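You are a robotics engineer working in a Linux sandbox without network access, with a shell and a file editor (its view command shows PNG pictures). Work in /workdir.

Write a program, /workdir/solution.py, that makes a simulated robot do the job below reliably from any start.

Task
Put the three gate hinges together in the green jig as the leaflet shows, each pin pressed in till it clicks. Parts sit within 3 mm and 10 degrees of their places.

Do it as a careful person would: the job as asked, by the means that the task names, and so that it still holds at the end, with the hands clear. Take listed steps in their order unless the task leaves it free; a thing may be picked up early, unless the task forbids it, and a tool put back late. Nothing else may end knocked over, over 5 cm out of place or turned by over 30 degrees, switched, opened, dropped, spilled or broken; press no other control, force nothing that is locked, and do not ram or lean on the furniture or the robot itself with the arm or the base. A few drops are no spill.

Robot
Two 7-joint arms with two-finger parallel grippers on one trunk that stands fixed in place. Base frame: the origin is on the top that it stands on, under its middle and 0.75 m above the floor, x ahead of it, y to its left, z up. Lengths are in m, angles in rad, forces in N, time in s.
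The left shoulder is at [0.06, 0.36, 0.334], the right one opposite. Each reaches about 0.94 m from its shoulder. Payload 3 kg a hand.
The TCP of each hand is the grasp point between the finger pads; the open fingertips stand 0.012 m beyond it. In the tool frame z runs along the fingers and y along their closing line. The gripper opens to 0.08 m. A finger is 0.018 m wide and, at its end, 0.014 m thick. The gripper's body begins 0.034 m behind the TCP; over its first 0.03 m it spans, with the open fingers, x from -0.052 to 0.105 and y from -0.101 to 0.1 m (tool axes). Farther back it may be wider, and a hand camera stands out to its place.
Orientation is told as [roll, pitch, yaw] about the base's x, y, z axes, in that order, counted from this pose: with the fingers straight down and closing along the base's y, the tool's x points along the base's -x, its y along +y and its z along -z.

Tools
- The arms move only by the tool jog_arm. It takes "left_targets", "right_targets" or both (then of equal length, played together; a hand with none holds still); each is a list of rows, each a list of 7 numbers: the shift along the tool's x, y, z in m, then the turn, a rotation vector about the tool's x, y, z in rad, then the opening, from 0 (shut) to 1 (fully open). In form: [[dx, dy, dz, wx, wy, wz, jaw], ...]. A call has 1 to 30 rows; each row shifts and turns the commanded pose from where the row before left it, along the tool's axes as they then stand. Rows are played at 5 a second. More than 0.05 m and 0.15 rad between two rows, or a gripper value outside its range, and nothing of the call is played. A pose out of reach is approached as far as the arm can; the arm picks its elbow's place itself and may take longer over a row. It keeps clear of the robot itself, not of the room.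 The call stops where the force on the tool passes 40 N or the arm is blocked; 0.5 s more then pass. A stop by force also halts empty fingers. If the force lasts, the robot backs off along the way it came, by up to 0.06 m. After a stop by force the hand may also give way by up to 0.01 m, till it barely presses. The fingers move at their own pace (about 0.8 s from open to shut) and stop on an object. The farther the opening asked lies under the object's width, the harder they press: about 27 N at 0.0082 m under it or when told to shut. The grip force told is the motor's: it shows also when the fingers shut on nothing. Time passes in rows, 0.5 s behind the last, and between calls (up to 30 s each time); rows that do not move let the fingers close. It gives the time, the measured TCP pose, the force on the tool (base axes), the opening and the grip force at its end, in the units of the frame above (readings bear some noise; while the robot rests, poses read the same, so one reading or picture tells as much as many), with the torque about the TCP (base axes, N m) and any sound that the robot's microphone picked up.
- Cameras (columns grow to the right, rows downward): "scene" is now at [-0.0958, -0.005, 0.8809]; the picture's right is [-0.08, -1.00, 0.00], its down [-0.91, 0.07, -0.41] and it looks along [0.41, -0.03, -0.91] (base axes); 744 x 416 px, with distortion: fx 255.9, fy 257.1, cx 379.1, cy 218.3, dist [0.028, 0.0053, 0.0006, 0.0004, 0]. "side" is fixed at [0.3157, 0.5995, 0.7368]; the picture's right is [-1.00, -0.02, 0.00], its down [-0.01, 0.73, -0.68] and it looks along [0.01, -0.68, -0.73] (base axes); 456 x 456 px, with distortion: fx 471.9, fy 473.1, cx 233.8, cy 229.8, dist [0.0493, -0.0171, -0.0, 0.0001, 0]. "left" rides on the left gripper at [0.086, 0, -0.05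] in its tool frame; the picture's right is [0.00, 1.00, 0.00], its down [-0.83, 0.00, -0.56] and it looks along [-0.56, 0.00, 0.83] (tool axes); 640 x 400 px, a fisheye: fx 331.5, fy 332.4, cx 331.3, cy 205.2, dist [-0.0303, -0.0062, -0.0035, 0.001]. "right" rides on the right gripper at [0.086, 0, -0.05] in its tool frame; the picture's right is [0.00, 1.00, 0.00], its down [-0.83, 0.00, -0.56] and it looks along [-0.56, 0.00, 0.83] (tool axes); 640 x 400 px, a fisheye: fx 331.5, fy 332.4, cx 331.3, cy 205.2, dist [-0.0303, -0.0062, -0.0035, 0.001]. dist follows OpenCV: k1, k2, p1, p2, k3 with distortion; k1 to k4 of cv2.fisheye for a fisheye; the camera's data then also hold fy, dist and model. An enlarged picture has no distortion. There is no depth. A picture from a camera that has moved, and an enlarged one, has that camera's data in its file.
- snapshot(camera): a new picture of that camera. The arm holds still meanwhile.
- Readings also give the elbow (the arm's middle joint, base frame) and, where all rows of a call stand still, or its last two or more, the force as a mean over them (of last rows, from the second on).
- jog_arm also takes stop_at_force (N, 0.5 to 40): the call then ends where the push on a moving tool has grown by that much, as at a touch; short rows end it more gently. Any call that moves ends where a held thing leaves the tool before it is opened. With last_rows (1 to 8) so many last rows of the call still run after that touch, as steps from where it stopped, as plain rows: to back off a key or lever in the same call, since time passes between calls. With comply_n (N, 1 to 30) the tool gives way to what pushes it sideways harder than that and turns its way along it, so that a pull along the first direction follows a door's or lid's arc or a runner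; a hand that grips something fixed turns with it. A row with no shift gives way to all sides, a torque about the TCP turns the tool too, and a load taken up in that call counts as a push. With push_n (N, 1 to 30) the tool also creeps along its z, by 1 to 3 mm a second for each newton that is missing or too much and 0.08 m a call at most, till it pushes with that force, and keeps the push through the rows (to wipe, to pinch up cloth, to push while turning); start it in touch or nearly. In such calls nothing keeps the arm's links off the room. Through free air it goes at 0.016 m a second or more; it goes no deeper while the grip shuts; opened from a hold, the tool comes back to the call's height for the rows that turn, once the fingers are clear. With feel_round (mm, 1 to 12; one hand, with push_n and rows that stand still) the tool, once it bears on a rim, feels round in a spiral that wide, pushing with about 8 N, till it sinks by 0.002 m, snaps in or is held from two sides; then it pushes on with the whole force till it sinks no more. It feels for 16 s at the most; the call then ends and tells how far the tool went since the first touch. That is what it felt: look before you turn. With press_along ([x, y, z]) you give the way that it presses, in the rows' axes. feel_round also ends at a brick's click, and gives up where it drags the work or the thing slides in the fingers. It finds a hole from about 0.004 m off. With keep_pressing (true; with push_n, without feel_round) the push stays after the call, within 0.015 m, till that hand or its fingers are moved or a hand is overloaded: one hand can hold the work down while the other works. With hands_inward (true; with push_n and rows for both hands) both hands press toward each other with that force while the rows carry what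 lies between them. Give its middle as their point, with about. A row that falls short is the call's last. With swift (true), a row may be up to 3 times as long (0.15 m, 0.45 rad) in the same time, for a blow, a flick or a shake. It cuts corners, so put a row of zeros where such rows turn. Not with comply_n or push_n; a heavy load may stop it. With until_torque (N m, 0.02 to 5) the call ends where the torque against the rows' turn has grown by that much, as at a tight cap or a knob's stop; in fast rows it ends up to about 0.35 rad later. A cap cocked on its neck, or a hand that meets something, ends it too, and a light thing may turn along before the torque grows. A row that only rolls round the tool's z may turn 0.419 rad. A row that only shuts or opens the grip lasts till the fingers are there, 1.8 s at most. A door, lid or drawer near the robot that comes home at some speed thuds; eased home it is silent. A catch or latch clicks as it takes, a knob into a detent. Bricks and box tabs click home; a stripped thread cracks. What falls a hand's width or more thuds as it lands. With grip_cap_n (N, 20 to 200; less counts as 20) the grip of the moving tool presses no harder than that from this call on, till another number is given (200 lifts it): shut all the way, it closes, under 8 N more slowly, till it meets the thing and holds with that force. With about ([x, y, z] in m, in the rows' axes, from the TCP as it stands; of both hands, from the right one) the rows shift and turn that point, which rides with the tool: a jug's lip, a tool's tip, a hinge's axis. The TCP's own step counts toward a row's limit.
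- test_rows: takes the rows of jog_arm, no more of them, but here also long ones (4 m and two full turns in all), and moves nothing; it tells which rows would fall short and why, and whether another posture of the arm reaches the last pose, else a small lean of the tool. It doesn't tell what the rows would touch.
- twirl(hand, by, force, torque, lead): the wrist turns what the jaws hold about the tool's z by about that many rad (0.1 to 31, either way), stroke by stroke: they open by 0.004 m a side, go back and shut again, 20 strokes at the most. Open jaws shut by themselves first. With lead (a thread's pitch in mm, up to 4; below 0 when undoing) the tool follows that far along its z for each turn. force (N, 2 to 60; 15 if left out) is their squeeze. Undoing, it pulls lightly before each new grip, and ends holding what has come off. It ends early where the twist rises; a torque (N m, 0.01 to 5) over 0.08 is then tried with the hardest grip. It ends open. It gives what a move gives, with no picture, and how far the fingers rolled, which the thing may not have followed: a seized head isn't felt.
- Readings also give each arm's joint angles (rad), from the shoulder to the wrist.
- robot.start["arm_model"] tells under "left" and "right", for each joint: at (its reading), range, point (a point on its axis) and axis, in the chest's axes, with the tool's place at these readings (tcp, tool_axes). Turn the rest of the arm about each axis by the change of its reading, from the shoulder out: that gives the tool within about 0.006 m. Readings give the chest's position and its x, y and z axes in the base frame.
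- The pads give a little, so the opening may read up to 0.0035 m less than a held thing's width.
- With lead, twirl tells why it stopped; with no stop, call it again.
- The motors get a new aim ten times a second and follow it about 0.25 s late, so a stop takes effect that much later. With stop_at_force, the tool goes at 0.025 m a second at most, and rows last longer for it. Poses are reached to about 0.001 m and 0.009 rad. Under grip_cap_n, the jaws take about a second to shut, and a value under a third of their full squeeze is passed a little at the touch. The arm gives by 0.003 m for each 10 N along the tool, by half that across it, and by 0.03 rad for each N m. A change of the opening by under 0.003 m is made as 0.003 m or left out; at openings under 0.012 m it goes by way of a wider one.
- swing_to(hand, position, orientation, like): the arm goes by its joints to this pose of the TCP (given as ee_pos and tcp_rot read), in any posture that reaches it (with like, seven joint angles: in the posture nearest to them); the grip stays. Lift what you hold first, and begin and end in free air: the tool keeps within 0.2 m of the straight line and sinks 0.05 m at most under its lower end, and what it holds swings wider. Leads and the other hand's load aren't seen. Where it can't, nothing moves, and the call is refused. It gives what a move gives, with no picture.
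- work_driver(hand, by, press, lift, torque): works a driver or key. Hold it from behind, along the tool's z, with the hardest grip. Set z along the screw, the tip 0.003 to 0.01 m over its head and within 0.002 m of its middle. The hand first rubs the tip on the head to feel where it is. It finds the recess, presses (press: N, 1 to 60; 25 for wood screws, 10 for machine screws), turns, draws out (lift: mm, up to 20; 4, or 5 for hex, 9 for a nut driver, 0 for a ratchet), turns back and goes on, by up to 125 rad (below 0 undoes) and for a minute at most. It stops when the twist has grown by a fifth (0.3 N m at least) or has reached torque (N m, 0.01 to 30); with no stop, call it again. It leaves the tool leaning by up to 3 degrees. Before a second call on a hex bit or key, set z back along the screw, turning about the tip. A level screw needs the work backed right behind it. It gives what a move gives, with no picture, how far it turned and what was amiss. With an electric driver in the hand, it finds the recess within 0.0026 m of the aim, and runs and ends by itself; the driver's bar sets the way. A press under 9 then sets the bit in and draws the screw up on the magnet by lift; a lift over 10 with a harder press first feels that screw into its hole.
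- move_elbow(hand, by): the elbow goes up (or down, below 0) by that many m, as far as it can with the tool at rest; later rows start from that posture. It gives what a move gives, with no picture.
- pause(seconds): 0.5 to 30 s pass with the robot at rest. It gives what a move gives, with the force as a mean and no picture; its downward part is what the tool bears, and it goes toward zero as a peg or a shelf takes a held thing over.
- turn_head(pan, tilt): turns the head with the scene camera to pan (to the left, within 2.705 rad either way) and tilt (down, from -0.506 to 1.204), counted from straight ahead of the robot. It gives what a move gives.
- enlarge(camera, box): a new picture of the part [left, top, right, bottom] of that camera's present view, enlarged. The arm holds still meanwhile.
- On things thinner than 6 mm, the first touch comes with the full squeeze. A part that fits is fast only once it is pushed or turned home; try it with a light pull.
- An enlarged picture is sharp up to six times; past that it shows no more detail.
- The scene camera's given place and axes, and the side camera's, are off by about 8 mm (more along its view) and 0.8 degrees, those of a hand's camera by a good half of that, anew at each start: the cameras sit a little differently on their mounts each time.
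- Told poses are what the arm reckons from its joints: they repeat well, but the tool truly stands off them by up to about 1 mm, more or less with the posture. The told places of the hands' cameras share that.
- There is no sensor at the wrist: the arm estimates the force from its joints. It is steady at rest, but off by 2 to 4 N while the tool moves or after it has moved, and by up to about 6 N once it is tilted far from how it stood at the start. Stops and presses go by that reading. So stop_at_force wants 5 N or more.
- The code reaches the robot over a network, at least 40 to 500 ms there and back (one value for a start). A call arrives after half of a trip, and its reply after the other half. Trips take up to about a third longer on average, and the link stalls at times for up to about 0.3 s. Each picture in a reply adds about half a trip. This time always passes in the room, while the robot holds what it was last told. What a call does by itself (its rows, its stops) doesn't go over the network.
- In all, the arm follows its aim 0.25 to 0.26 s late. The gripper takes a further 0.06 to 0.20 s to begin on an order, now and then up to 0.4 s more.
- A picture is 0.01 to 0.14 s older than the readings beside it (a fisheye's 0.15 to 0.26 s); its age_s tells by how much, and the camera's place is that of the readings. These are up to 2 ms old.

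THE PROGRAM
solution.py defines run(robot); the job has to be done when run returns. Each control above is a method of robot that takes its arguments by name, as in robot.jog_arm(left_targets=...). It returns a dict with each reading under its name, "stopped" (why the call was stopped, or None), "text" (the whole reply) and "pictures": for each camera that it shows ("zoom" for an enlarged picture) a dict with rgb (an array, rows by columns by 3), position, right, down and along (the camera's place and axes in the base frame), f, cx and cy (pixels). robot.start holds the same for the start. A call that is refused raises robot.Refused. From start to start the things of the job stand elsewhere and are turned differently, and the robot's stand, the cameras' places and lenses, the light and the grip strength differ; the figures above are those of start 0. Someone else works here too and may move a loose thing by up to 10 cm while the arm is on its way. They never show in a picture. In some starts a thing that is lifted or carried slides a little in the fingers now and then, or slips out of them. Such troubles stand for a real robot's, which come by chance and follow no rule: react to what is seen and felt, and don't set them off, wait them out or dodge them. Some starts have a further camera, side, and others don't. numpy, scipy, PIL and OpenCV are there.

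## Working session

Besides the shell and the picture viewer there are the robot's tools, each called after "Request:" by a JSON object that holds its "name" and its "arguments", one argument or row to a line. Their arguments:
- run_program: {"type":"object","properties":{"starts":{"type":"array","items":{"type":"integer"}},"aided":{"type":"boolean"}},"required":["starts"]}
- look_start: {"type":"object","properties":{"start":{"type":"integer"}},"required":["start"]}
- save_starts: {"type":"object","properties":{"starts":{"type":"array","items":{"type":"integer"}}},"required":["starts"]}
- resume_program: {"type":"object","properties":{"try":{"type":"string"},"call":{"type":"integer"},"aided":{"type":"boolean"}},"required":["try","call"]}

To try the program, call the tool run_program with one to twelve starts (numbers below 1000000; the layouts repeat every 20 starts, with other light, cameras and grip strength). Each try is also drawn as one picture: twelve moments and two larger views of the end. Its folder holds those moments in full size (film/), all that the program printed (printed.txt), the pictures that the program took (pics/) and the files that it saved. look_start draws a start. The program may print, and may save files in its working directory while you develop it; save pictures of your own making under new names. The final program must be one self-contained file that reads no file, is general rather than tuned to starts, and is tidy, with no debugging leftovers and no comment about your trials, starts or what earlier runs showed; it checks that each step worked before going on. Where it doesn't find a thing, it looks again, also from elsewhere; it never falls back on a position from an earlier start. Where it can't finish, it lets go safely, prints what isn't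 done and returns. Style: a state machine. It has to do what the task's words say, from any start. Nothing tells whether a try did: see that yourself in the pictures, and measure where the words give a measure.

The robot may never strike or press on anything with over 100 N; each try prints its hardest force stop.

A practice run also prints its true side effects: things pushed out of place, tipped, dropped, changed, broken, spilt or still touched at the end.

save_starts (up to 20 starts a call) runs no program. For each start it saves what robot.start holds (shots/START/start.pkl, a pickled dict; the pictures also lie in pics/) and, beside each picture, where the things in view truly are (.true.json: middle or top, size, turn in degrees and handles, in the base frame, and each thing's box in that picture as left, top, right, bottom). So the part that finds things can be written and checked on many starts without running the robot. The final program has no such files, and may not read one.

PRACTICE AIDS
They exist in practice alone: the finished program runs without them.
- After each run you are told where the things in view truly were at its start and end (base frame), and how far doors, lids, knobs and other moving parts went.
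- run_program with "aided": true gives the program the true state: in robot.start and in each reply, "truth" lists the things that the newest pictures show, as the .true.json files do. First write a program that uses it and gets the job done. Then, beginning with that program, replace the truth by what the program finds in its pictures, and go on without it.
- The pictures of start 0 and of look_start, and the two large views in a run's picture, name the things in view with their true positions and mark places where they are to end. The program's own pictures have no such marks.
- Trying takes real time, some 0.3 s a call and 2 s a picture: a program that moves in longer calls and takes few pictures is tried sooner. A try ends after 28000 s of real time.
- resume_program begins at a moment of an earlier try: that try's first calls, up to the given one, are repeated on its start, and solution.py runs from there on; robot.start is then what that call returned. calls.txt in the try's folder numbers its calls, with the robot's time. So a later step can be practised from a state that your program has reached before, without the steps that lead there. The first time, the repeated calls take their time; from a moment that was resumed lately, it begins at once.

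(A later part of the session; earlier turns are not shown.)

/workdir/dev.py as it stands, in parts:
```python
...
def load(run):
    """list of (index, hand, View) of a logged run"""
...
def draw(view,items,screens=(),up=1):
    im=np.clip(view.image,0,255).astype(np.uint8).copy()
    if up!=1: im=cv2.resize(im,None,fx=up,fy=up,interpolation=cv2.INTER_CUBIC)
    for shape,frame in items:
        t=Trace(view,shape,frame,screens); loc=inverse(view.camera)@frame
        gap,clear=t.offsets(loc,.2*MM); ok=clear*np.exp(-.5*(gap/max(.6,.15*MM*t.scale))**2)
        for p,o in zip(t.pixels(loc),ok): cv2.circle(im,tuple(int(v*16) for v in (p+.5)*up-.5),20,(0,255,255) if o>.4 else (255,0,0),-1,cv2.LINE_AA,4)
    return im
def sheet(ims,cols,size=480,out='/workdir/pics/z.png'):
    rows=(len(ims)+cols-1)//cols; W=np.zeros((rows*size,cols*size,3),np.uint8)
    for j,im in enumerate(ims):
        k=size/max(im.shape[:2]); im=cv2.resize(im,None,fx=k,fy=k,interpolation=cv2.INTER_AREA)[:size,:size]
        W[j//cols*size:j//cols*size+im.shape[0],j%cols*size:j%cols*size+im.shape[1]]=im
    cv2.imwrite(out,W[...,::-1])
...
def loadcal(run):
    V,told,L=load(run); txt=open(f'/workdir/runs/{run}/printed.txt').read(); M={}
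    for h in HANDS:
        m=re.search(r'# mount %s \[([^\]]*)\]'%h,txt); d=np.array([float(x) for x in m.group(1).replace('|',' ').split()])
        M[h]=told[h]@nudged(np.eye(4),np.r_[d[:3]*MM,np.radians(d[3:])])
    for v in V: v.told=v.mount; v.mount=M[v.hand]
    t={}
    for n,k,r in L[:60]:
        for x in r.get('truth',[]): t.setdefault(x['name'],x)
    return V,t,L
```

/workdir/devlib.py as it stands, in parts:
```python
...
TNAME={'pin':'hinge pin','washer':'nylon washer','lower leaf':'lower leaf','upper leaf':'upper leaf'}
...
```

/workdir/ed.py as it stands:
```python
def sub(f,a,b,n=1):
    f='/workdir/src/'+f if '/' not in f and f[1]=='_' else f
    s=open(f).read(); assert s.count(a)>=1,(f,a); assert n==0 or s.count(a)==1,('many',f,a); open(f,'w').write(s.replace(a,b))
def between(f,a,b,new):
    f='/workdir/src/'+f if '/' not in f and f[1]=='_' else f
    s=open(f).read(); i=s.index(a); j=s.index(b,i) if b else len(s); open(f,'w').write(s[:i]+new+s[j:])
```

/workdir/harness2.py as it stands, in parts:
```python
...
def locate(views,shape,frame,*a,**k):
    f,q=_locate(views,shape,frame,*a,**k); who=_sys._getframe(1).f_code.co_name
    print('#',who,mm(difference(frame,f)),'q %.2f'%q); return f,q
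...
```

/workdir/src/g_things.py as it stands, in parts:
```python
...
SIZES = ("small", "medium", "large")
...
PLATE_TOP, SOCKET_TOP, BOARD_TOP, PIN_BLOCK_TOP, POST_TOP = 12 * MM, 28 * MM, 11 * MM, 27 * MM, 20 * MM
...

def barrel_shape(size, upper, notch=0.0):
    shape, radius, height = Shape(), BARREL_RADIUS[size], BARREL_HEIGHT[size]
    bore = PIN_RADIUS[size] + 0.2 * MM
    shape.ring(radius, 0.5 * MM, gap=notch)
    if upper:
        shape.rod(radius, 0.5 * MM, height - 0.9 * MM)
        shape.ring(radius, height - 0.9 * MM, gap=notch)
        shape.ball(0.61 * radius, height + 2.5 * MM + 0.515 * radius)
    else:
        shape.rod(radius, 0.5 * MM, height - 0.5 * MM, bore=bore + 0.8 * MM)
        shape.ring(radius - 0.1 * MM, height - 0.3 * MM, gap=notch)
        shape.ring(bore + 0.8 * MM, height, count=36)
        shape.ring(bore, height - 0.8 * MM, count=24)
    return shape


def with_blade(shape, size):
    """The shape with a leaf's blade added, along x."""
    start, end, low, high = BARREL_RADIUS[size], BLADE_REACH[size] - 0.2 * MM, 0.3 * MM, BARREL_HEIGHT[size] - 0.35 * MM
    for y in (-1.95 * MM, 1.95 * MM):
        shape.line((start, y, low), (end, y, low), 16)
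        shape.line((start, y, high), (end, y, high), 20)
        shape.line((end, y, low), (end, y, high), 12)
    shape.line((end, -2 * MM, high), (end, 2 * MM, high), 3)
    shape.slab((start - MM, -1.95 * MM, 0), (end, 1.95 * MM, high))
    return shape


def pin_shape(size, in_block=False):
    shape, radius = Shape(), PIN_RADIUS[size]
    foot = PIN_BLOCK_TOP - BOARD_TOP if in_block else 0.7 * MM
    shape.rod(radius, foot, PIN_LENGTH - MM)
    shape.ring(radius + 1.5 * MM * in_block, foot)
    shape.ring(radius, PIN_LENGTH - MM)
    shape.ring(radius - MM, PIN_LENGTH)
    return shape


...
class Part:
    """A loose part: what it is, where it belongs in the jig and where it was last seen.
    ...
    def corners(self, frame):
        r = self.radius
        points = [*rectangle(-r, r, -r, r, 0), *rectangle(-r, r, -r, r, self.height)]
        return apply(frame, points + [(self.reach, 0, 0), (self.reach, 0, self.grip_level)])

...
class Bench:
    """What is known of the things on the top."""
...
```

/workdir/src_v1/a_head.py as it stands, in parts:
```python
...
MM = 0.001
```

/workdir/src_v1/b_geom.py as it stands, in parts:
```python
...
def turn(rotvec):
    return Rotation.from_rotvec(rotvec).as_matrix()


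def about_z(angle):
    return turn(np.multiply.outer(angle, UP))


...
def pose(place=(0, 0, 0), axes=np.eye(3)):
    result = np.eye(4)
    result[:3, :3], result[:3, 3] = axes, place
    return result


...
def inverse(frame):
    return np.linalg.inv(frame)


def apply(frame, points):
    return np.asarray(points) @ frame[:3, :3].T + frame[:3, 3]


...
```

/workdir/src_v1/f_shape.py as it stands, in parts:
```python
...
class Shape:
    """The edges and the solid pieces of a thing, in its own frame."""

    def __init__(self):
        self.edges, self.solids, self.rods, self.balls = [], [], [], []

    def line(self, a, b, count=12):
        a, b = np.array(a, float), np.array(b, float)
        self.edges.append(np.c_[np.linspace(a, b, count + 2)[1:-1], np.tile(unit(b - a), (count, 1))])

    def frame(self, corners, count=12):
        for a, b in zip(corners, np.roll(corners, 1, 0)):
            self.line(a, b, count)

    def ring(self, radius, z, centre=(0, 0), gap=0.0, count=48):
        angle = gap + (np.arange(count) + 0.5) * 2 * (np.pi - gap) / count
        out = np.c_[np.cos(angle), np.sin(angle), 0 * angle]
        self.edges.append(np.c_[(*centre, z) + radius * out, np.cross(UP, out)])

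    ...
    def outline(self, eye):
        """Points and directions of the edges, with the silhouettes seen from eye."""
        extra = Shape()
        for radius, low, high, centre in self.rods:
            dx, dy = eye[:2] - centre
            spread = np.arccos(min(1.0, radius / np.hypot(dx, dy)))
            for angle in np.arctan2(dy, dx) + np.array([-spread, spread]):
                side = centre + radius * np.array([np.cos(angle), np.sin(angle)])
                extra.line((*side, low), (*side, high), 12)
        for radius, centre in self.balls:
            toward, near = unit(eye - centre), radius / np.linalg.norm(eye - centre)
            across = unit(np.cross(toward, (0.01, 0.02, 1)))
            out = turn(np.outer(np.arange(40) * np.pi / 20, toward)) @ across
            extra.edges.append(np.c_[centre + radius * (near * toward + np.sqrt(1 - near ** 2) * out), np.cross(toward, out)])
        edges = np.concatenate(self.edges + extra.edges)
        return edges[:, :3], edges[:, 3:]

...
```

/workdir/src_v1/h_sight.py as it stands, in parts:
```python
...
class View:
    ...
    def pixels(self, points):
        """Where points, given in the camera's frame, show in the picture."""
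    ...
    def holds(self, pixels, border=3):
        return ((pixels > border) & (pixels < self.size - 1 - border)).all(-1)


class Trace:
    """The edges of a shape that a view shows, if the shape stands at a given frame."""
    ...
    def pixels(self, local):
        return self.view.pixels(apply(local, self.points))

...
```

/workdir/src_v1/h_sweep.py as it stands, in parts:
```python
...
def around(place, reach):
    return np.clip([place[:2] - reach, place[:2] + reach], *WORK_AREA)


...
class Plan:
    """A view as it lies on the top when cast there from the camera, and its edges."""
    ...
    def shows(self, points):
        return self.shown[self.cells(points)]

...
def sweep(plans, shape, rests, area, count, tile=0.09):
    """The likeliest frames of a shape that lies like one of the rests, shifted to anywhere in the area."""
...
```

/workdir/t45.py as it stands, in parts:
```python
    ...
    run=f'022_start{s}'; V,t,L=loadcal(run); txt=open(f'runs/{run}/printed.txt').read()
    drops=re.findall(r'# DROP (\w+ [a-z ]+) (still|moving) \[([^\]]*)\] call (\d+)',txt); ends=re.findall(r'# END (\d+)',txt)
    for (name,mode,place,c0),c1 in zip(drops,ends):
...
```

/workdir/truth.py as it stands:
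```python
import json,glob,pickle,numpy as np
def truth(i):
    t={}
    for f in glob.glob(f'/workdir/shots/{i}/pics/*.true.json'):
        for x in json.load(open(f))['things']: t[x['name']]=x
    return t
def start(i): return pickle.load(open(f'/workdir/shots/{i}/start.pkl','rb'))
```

View /workdir/pics/z.png

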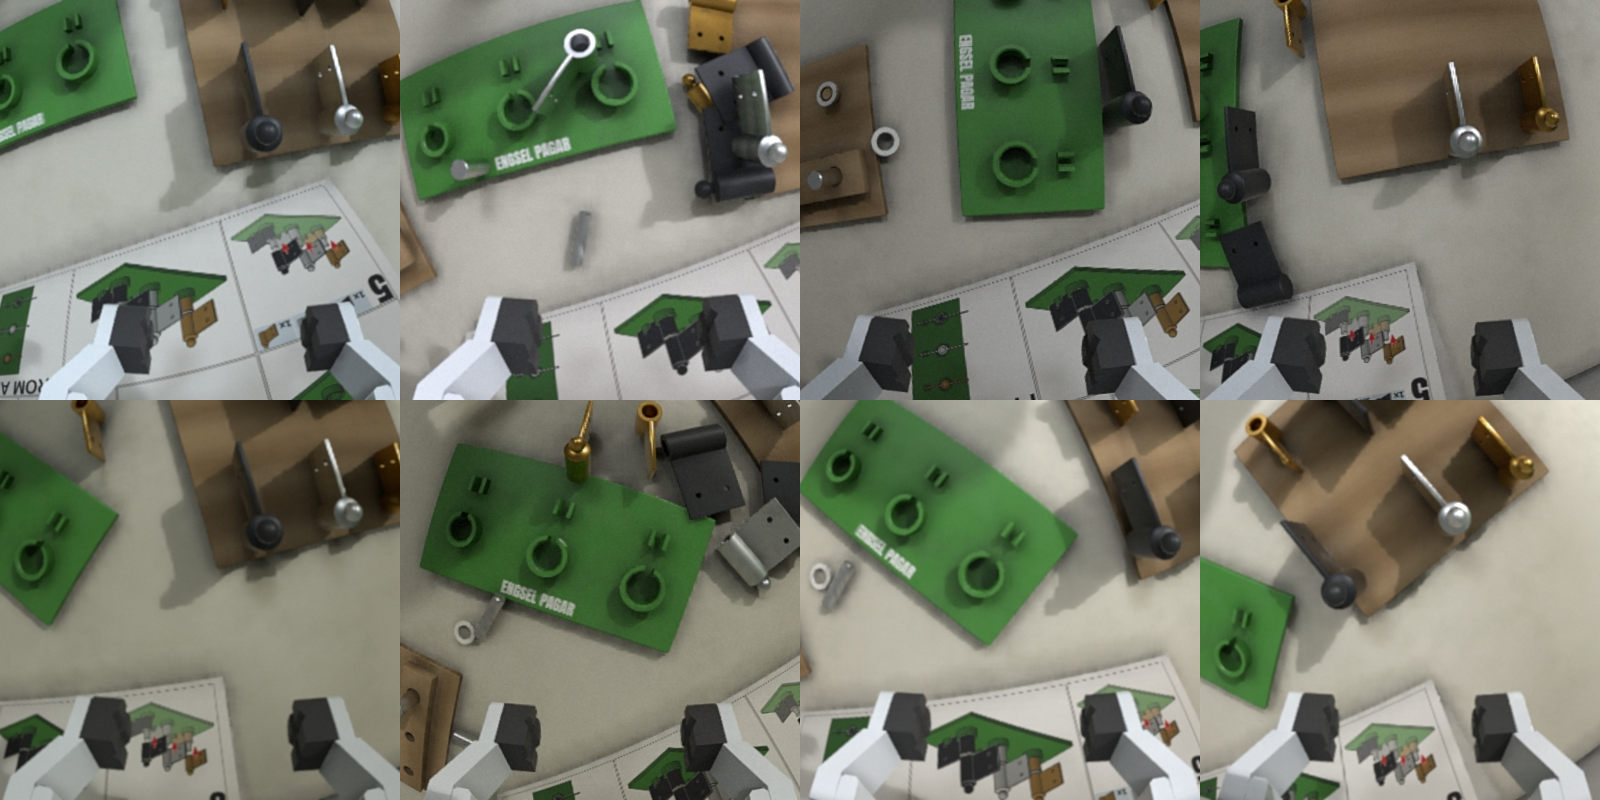

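```bash
cd /workdir && cat > drops.py <<'E'
from dev import *
exec(open('/workdir/src/j_scout.py').read())
def cases(starts=(1,2,4,12),prefix='022'):
    for s in starts:
        run=f'{prefix}_start{s}'; V,t,L=loadcal(run); txt=open(f'runs/{run}/printed.txt').read()
        drops=re.findall(r'# DROP (\w+ [a-z ]+) (still|moving) \[([^\]]*)\] call (\d+)',txt); ends=re.findall(r'# END (\d+)',txt)
        for (name,mode,place,c0),c1 in zip(drops,ends):
            size,kind=name.split(' ',1); now={}
            for n,k,r in L[int(c0)+1:int(c1)+2]:
                for y in r.get('truth',[]): now[y['name']]=y
            yield s,Part(kind,SIZES.index(size)),np.array(place.split(),float),[v for v in V if int(c0)<v.i<=int(c1)],now,t
def centre(part,frame): return apply(frame,((part.reach-part.radius)/2 if part.reach else 0,0,part.height/2))
def tname(p): return SIZES[p.size]+' '+TNAME[p.kind]
E
cat > t46.py <<'E'
from drops import *
import sys
def lying(self,level,yaw,side=1):
    dip=np.arcsin((self.radius-2*MM)/self.reach) if self.reach else 0.
    return pose((0,0,level+self.radius),about_z(yaw)@turn((0,dip,0))@turn((side*np.pi/2,0,0)))@pose((0,0,-self.height/2))
ims=[]
for s,p0,place,views,now,t in cases(tuple(map(int,sys.argv[1:]))):
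    todo=[]
    for p in Bench().parts:
        x=now.get(tname(p))
        if x and 45<x['tilt']<135 and p.kind!='washer' and np.linalg.norm(np.array(x['centre'][:2])-place[:2])<.13: todo.append((p,x))
    if not todo: continue
    coarse=[Plan(v,1.5*MM) for v in views]
    for p,x in todo:
        key=(s,p.name,tuple(x['centre']))
        if key in globals().setdefault('done',set()): continue
        done.add(key); t0=time.time()
        rests=[lying(p,l,y,sd) for l in (0,BOARD_TOP) for sd in ((1,-1) if p.kind=='upper leaf' else (1,)) for y in np.radians(np.arange(0,360 if p.reach else 180,6))]
        found=sweep(coarse,p.shape,rests,around(place,.14),8); t1=time.time(); res=[]
        for m,f in found:
            near=[pl.view for pl in coarse if pl.shows(p.corners(f)).mean()>.3]
            g,q=locate(near,p.shape,f,(2*MM,2*MM,3*MM,.08,.08,.08),grain=MM) if near else (f,0)
            res.append((q,m,np.linalg.norm(centre(p,g)-x['centre'])*1e3,g,near))
        print(s,p.name,'tilt',x['tilt'],'%.0f+%.0fs'%(t1-t0,time.time()-t1),' '.join('%.2f/%.2f:%.0f'%r[:3] for r in res),flush=True)
        q,m,e,g,near=max(res,key=lambda r:r[0]); v=max(near,key=lambda v:len(Trace(v,p.shape,g,()).points)); ims.append(draw(v,[(p.shape,g)]))
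pickle.dump(ims,open('ims%s.pkl'%sys.argv[1],'wb'))
E
export OMP_NUM_THREADS=1 OPENBLAS_NUM_THREADS=1; (timeout 560 python3 t46.py 1 2 > o1.txt 2>&1 &  timeout 560 python3 t46.py 4 12 > o2.txt 2>&1; wait); cat o1.txt o2.txt; python3 -c "
from dev import *
sheet(pickle.load(open('ims1.pkl','rb'))+pickle.load(open('ims4.pkl','rb')),5,330)"
```

```text
1 medium pin tilt 90 13+2s 0.28/0.30:66 0.27/0.30:63 0.27/0.29:89 0.30/0.28:104 0.29/0.28:93 0.28/0.27:99 0.26/0.26:77 0.23/0.25:33
1 small pin tilt 90 13+2s 0.29/0.27:123 0.27/0.27:122 0.22/0.25:127 0.28/0.24:128 0.17/0.23:136 0.23/0.22:134 0.17/0.22:177 0.30/0.22:135
1 small lower leaf tilt 90 41+2s 0.42/0.24:156 0.46/0.23:155 0.59/0.22:1 0.47/0.21:160 0.31/0.21:12 0.37/0.21:188 0.43/0.21:175 0.37/0.21:11
1 large lower leaf tilt 90 39+2s 0.43/0.25:178 0.41/0.24:171 0.19/0.23:170 0.37/0.21:202 0.47/0.21:227 0.40/0.21:233 0.16/0.21:162 0.44/0.20:215
1 small upper leaf tilt 92 92+2s 0.46/0.20:65 0.42/0.19:62 0.26/0.17:57 0.26/0.17:66 0.24/0.16:100 0.32/0.16:108 0.29/0.16:63 0.29/0.16:96
1 large lower leaf tilt 89 38+2s 0.43/0.29:124 0.39/0.29:115 0.49/0.28:143 0.47/0.28:170 0.38/0.28:128 0.41/0.28:163 0.34/0.28:101 0.26/0.27:103
1 small upper leaf tilt 90 86+2s 0.32/0.22:123 0.32/0.22:131 0.38/0.21:134 0.38/0.21:137 0.37/0.21:154 0.39/0.21:149 0.32/0.21:126 0.39/0.21:123
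1 large upper leaf tilt 89 84+2s 0.38/0.22:119 0.36/0.21:118 0.31/0.21:120 0.30/0.20:121 0.27/0.20:127 0.32/0.20:116 0.32/0.19:127 0.31/0.19:100
2 small pin tilt 90 13+1s 0.18/0.23:184 0.16/0.23:181 0.30/0.21:173 0.30/0.20:170 0.26/0.20:134 0.24/0.20:152 0.27/0.20:134 0.23/0.20:148
4 medium pin tilt 90 13+1s 0.39/0.24:103 0.36/0.24:103 0.14/0.20:84 0.34/0.20:107 0.18/0.20:103 0.16/0.20:134 0.20/0.20:97 0.20/0.20:103
4 small pin tilt 75 13+1s 0.30/0.23:187 0.26/0.23:180 0.16/0.21:113 0.16/0.21:121 0.22/0.20:95 0.18/0.20:84 0.18/0.20:84 0.15/0.20:84
4 large lower leaf tilt 90 40+2s 0.50/0.23:6 0.42/0.19:56 0.24/0.19:6 0.25/0.19:7 0.31/0.18:125 0.38/0.18:20 0.22/0.18:28 0.27/0.18:128
4 medium upper leaf tilt 90 90+2s 0.29/0.14:16 0.28/0.14:281 0.20/0.14:94 0.16/0.14:88 0.16/0.14:140 0.23/0.14:21 0.21/0.14:84 0.27/0.14:77
12 medium pin tilt 90 13+2s 0.18/0.23:20 0.16/0.22:16 0.15/0.21:24 0.14/0.21:17 0.14/0.19:24 0.11/0.19:27 0.22/0.19:225 0.24/0.19:232
```

View /workdir/pics/z.png

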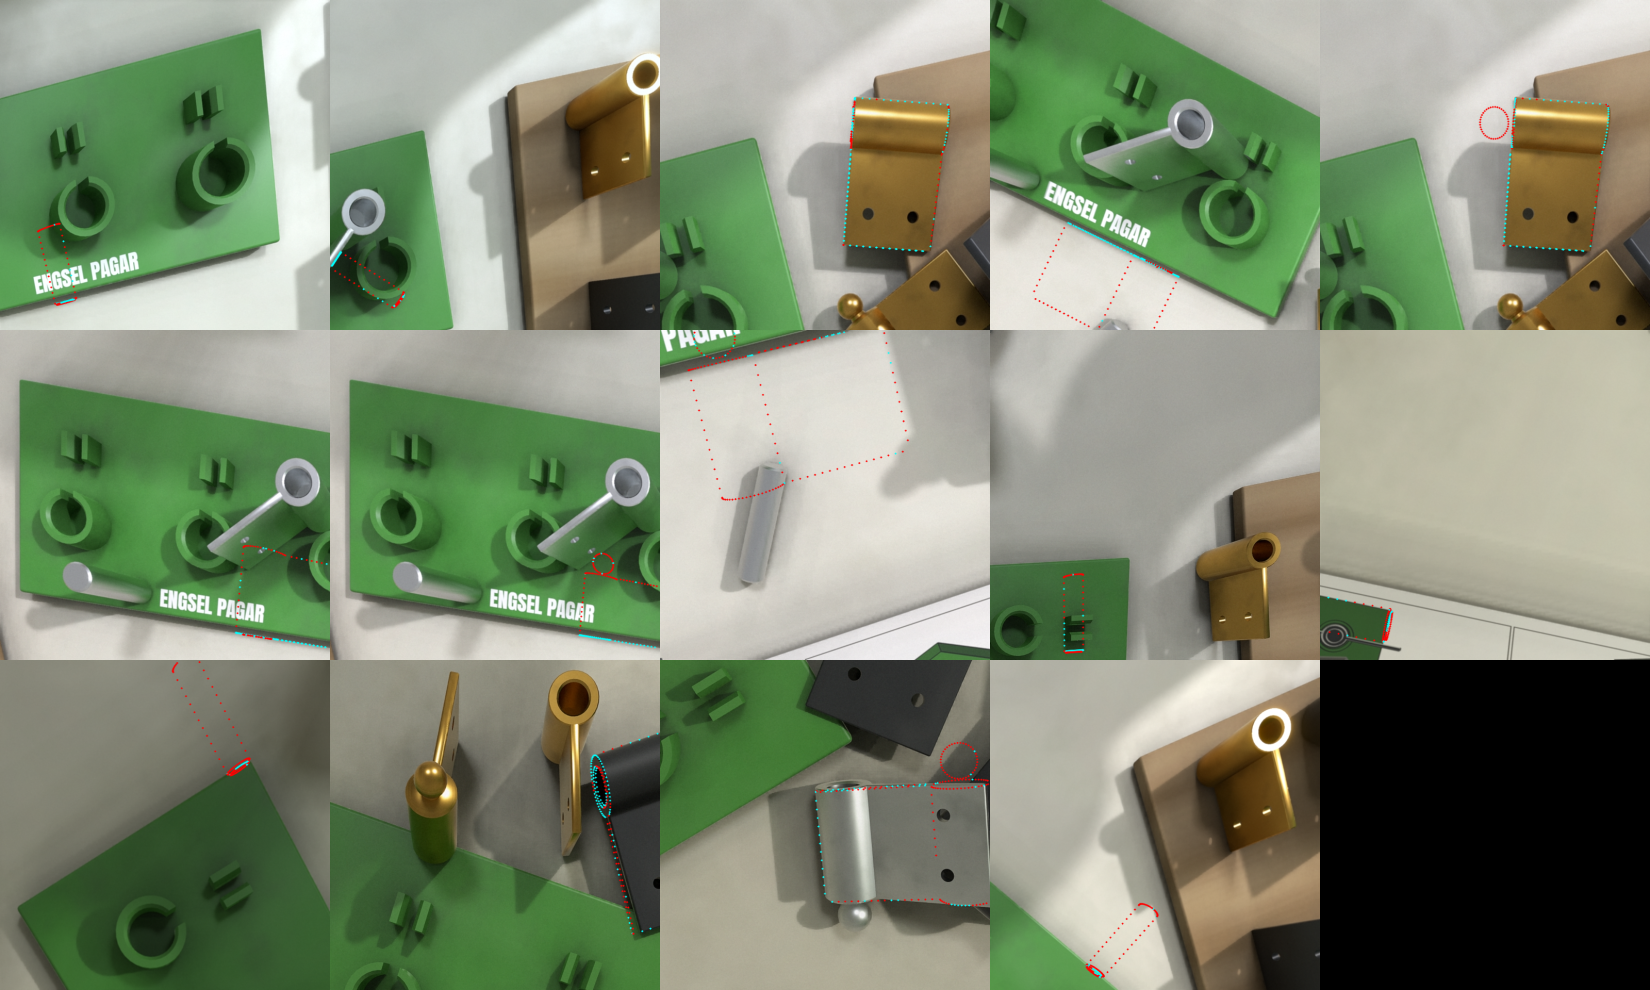

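```bash
cd /workdir && python3 - <<'E'
from ed import *
f='f_shape.py'
sub(f,'''    """The edges and the solid pieces of a thing, in its own frame."""

    def __init__(self):
        self.edges, self.solids, self.rods, self.balls = [], [], [], []
''','''    """The edges and the solid pieces of a thing, in its own frame.

    Seen side on, rings show as short strokes: they get fewer points then, and the sides of rods get more."""

    def __init__(self, side_on=False):
        self.edges, self.solids, self.rods, self.balls = [], [], [], []
        self.ring_thinning, self.side_count = (3, 28) if side_on else (1, 12)
''')
sub(f,"        angle = gap + (np.arange(count) + 0.5)","        count //= self.ring_thinning\n        angle = gap + (np.arange(count) + 0.5)")
sub(f,"extra.line((*side, low), (*side, high), 12)","extra.line((*side, low), (*side, high), self.side_count)")
f='g_things.py'
sub(f,'''def barrel_shape(size, upper, notch=0.0):
    shape, radius, height = Shape(), BARREL''','''def barrel_shape(size, upper, notch=0.0, side_on=False):
    shape, radius, height = Shape(side_on), BARREL''')
sub(f,'''def pin_shape(size, in_block=False):
    shape, radius = Shape(), PIN''','''def pin_shape(size, in_block=False, side_on=False):
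    shape, radius = Shape(side_on), PIN''')
sub(f,"        shape.line((end, y, low), (end, y, high), 12)","        shape.line((end, y, low), (end, y, high), shape.side_count)")
E
sed -i -e 's/^    todo=\[\]/    todo=[]/' -e 's/done.add(key); t0=time.time()/done.add(key); t0=time.time(); p.shape=with_blade(barrel_shape(p.size,p.kind=="upper leaf",.2,True),p.size) if p.reach else pin_shape(p.size,side_on=True)/' t46.py
cat > go46.sh <<'E'
export OMP_NUM_THREADS=1 OPENBLAS_NUM_THREADS=1; (timeout 570 python3 t46.py 1 > o1.txt 2>&1 &  timeout 570 python3 t46.py 4 12 2 > o2.txt 2>&1; wait); cat o1.txt o2.txt; python3 -c "
from dev import *
sheet(pickle.load(open('ims1.pkl','rb'))+pickle.load(open('ims4.pkl','rb')),5,300)"
E
bash go46.sh
```

```text
1 medium pin tilt 90 10+1s 0.53/0.24:1 0.30/0.22:11 0.36/0.21:79 0.37/0.21:75 0.13/0.20:44 0.29/0.20:105 0.24/0.20:101 0.30/0.20:109
1 small pin tilt 90 10+1s 0.59/0.23:1 0.33/0.23:92 0.20/0.21:226 0.32/0.21:92 0.31/0.21:9 0.20/0.21:230 0.25/0.21:221 0.18/0.20:223
1 small lower leaf tilt 90 34+1s 0.65/0.26:1 0.34/0.23:9 0.37/0.20:9 0.32/0.19:105 0.23/0.18:22 0.19/0.18:75 0.33/0.18:12 0.31/0.18:16
1 large lower leaf tilt 90 34+1s 0.34/0.20:147 0.19/0.18:146 0.36/0.18:141 0.22/0.18:152 0.27/0.16:169 0.30/0.16:139 0.21/0.15:168 0.17/0.15:190
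1 small upper leaf tilt 92 79+1s 0.52/0.23:65 0.47/0.21:62 0.31/0.19:66 0.33/0.19:62 0.22/0.19:57 0.24/0.17:54 0.25/0.17:14 0.21/0.16:41
1 large lower leaf tilt 89 29+1s 0.14/0.22:138 0.37/0.21:114 0.36/0.21:114 0.16/0.21:134 0.31/0.21:161 0.29/0.20:130 0.23/0.20:166 0.35/0.20:131
1 small upper leaf tilt 90 75+2s 0.41/0.22:66 0.41/0.21:63 0.29/0.21:68 0.31/0.20:66 0.20/0.19:63 0.28/0.18:60 0.27/0.18:126 0.17/0.18:107
1 large upper leaf tilt 89 79+1s 0.32/0.18:117 0.17/0.17:87 0.33/0.17:11 0.47/0.17:3 0.29/0.17:119 0.34/0.17:93 0.00/0.16:155 0.15/0.16:85
4 medium pin tilt 90 10+1s 0.46/0.26:102 0.33/0.23:106 0.31/0.22:64 0.46/0.22:103 0.36/0.21:41 0.30/0.21:3 0.27/0.21:42 0.39/0.20:40
4 small pin tilt 75 10+1s 0.37/0.21:100 0.30/0.20:56 0.20/0.19:119 0.36/0.19:56 0.35/0.19:93 0.13/0.18:122 0.31/0.18:56 0.24/0.18:160
4 large lower leaf tilt 90 33+1s 0.51/0.28:6 0.40/0.22:17 0.34/0.22:7 0.39/0.21:56 0.38/0.21:6 0.33/0.20:84 0.27/0.20:27 0.37/0.20:86
4 medium upper leaf tilt 90 81+1s 0.37/0.20:165 0.30/0.18:168 0.27/0.18:168 0.20/0.18:25 0.16/0.17:89 0.24/0.17:169 0.24/0.17:169 0.29/0.17:137
12 medium pin tilt 90 10+1s 0.22/0.24:8 0.34/0.23:220 0.38/0.22:216 0.33/0.21:9 0.20/0.21:4 0.25/0.20:205 0.27/0.19:67 0.34/0.19:14
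2 small pin tilt 90 9+1s 0.33/0.23:130 0.21/0.22:185 0.39/0.21:150 0.36/0.21:177 0.26/0.21:153 0.29/0.20:5 0.36/0.20:184 0.28/0.20:211
```

View /workdir/pics/z.png

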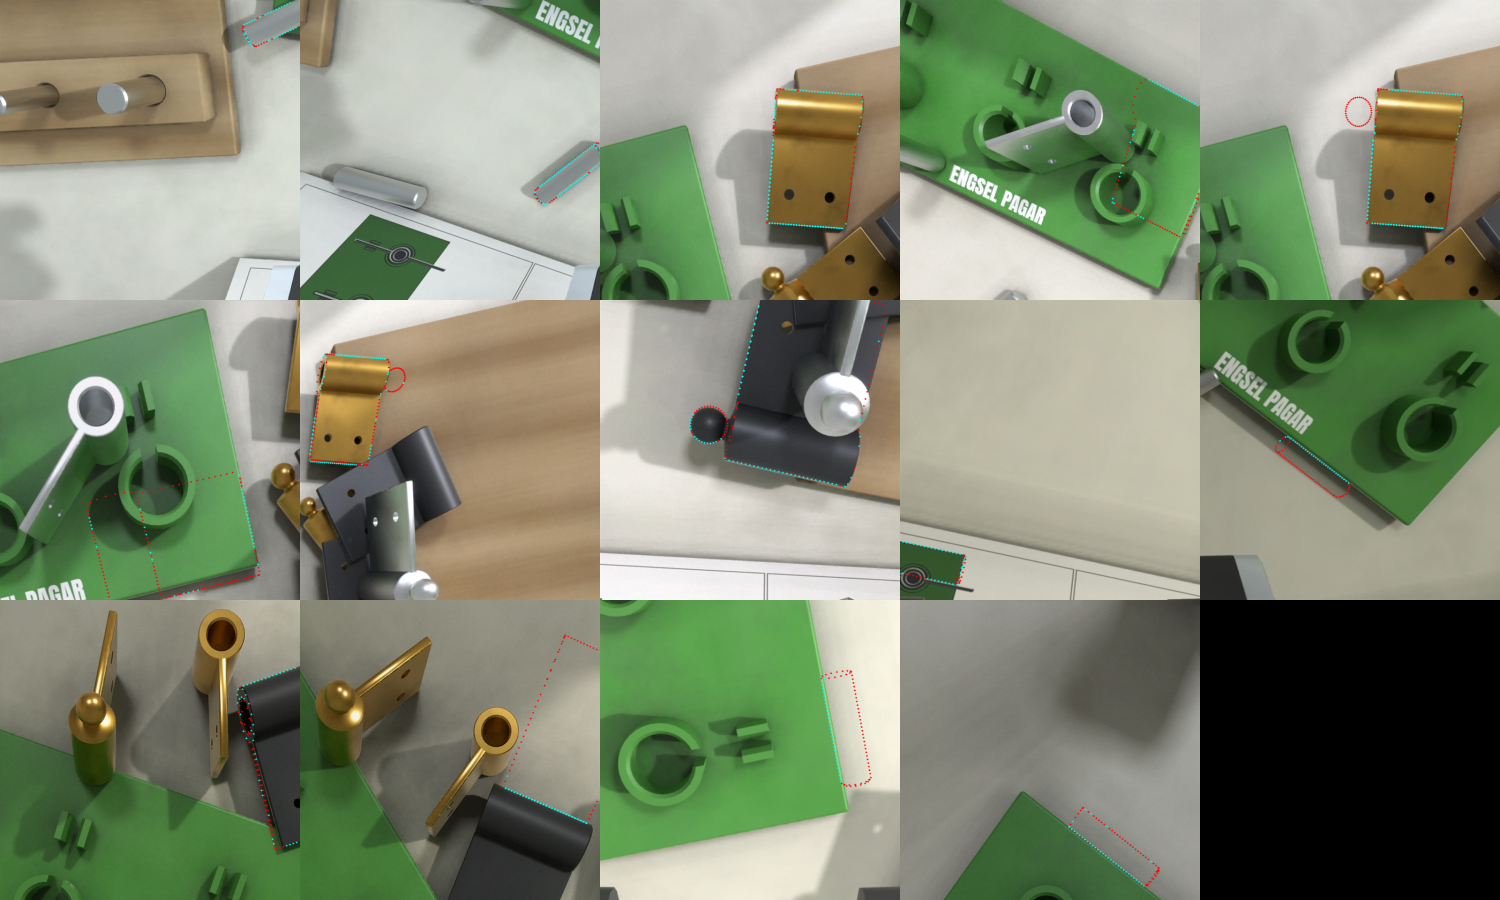

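```bash
cd /workdir && cat > t47.py <<'E'
from drops import *
ims=[]
for s,p0,place,views,now,t in cases():
    x=now.get(tname(p0))
    if not x or not 10<x['tilt']<170 or p0.reach: continue
    c=np.array(x['centre']); got=[]
    for v in views:
        px=v.pixels(apply(inverse(v.camera),c))
        if v.holds(px,25): got.append((min(*px,*(v.size-px)),v,px))
    for _,v,px in sorted(got,key=lambda g:-g[0])[:2]:
        ims.append(cv2.getRectSubPix(np.clip(v.image,0,255).astype(np.uint8),(300,300),tuple(map(float,px))))
print(views[0].size,views[0].focal)
sheet(ims,6,260)
E
python3 t47.py
```

```text
[640 640] [797.1 797.1]
```

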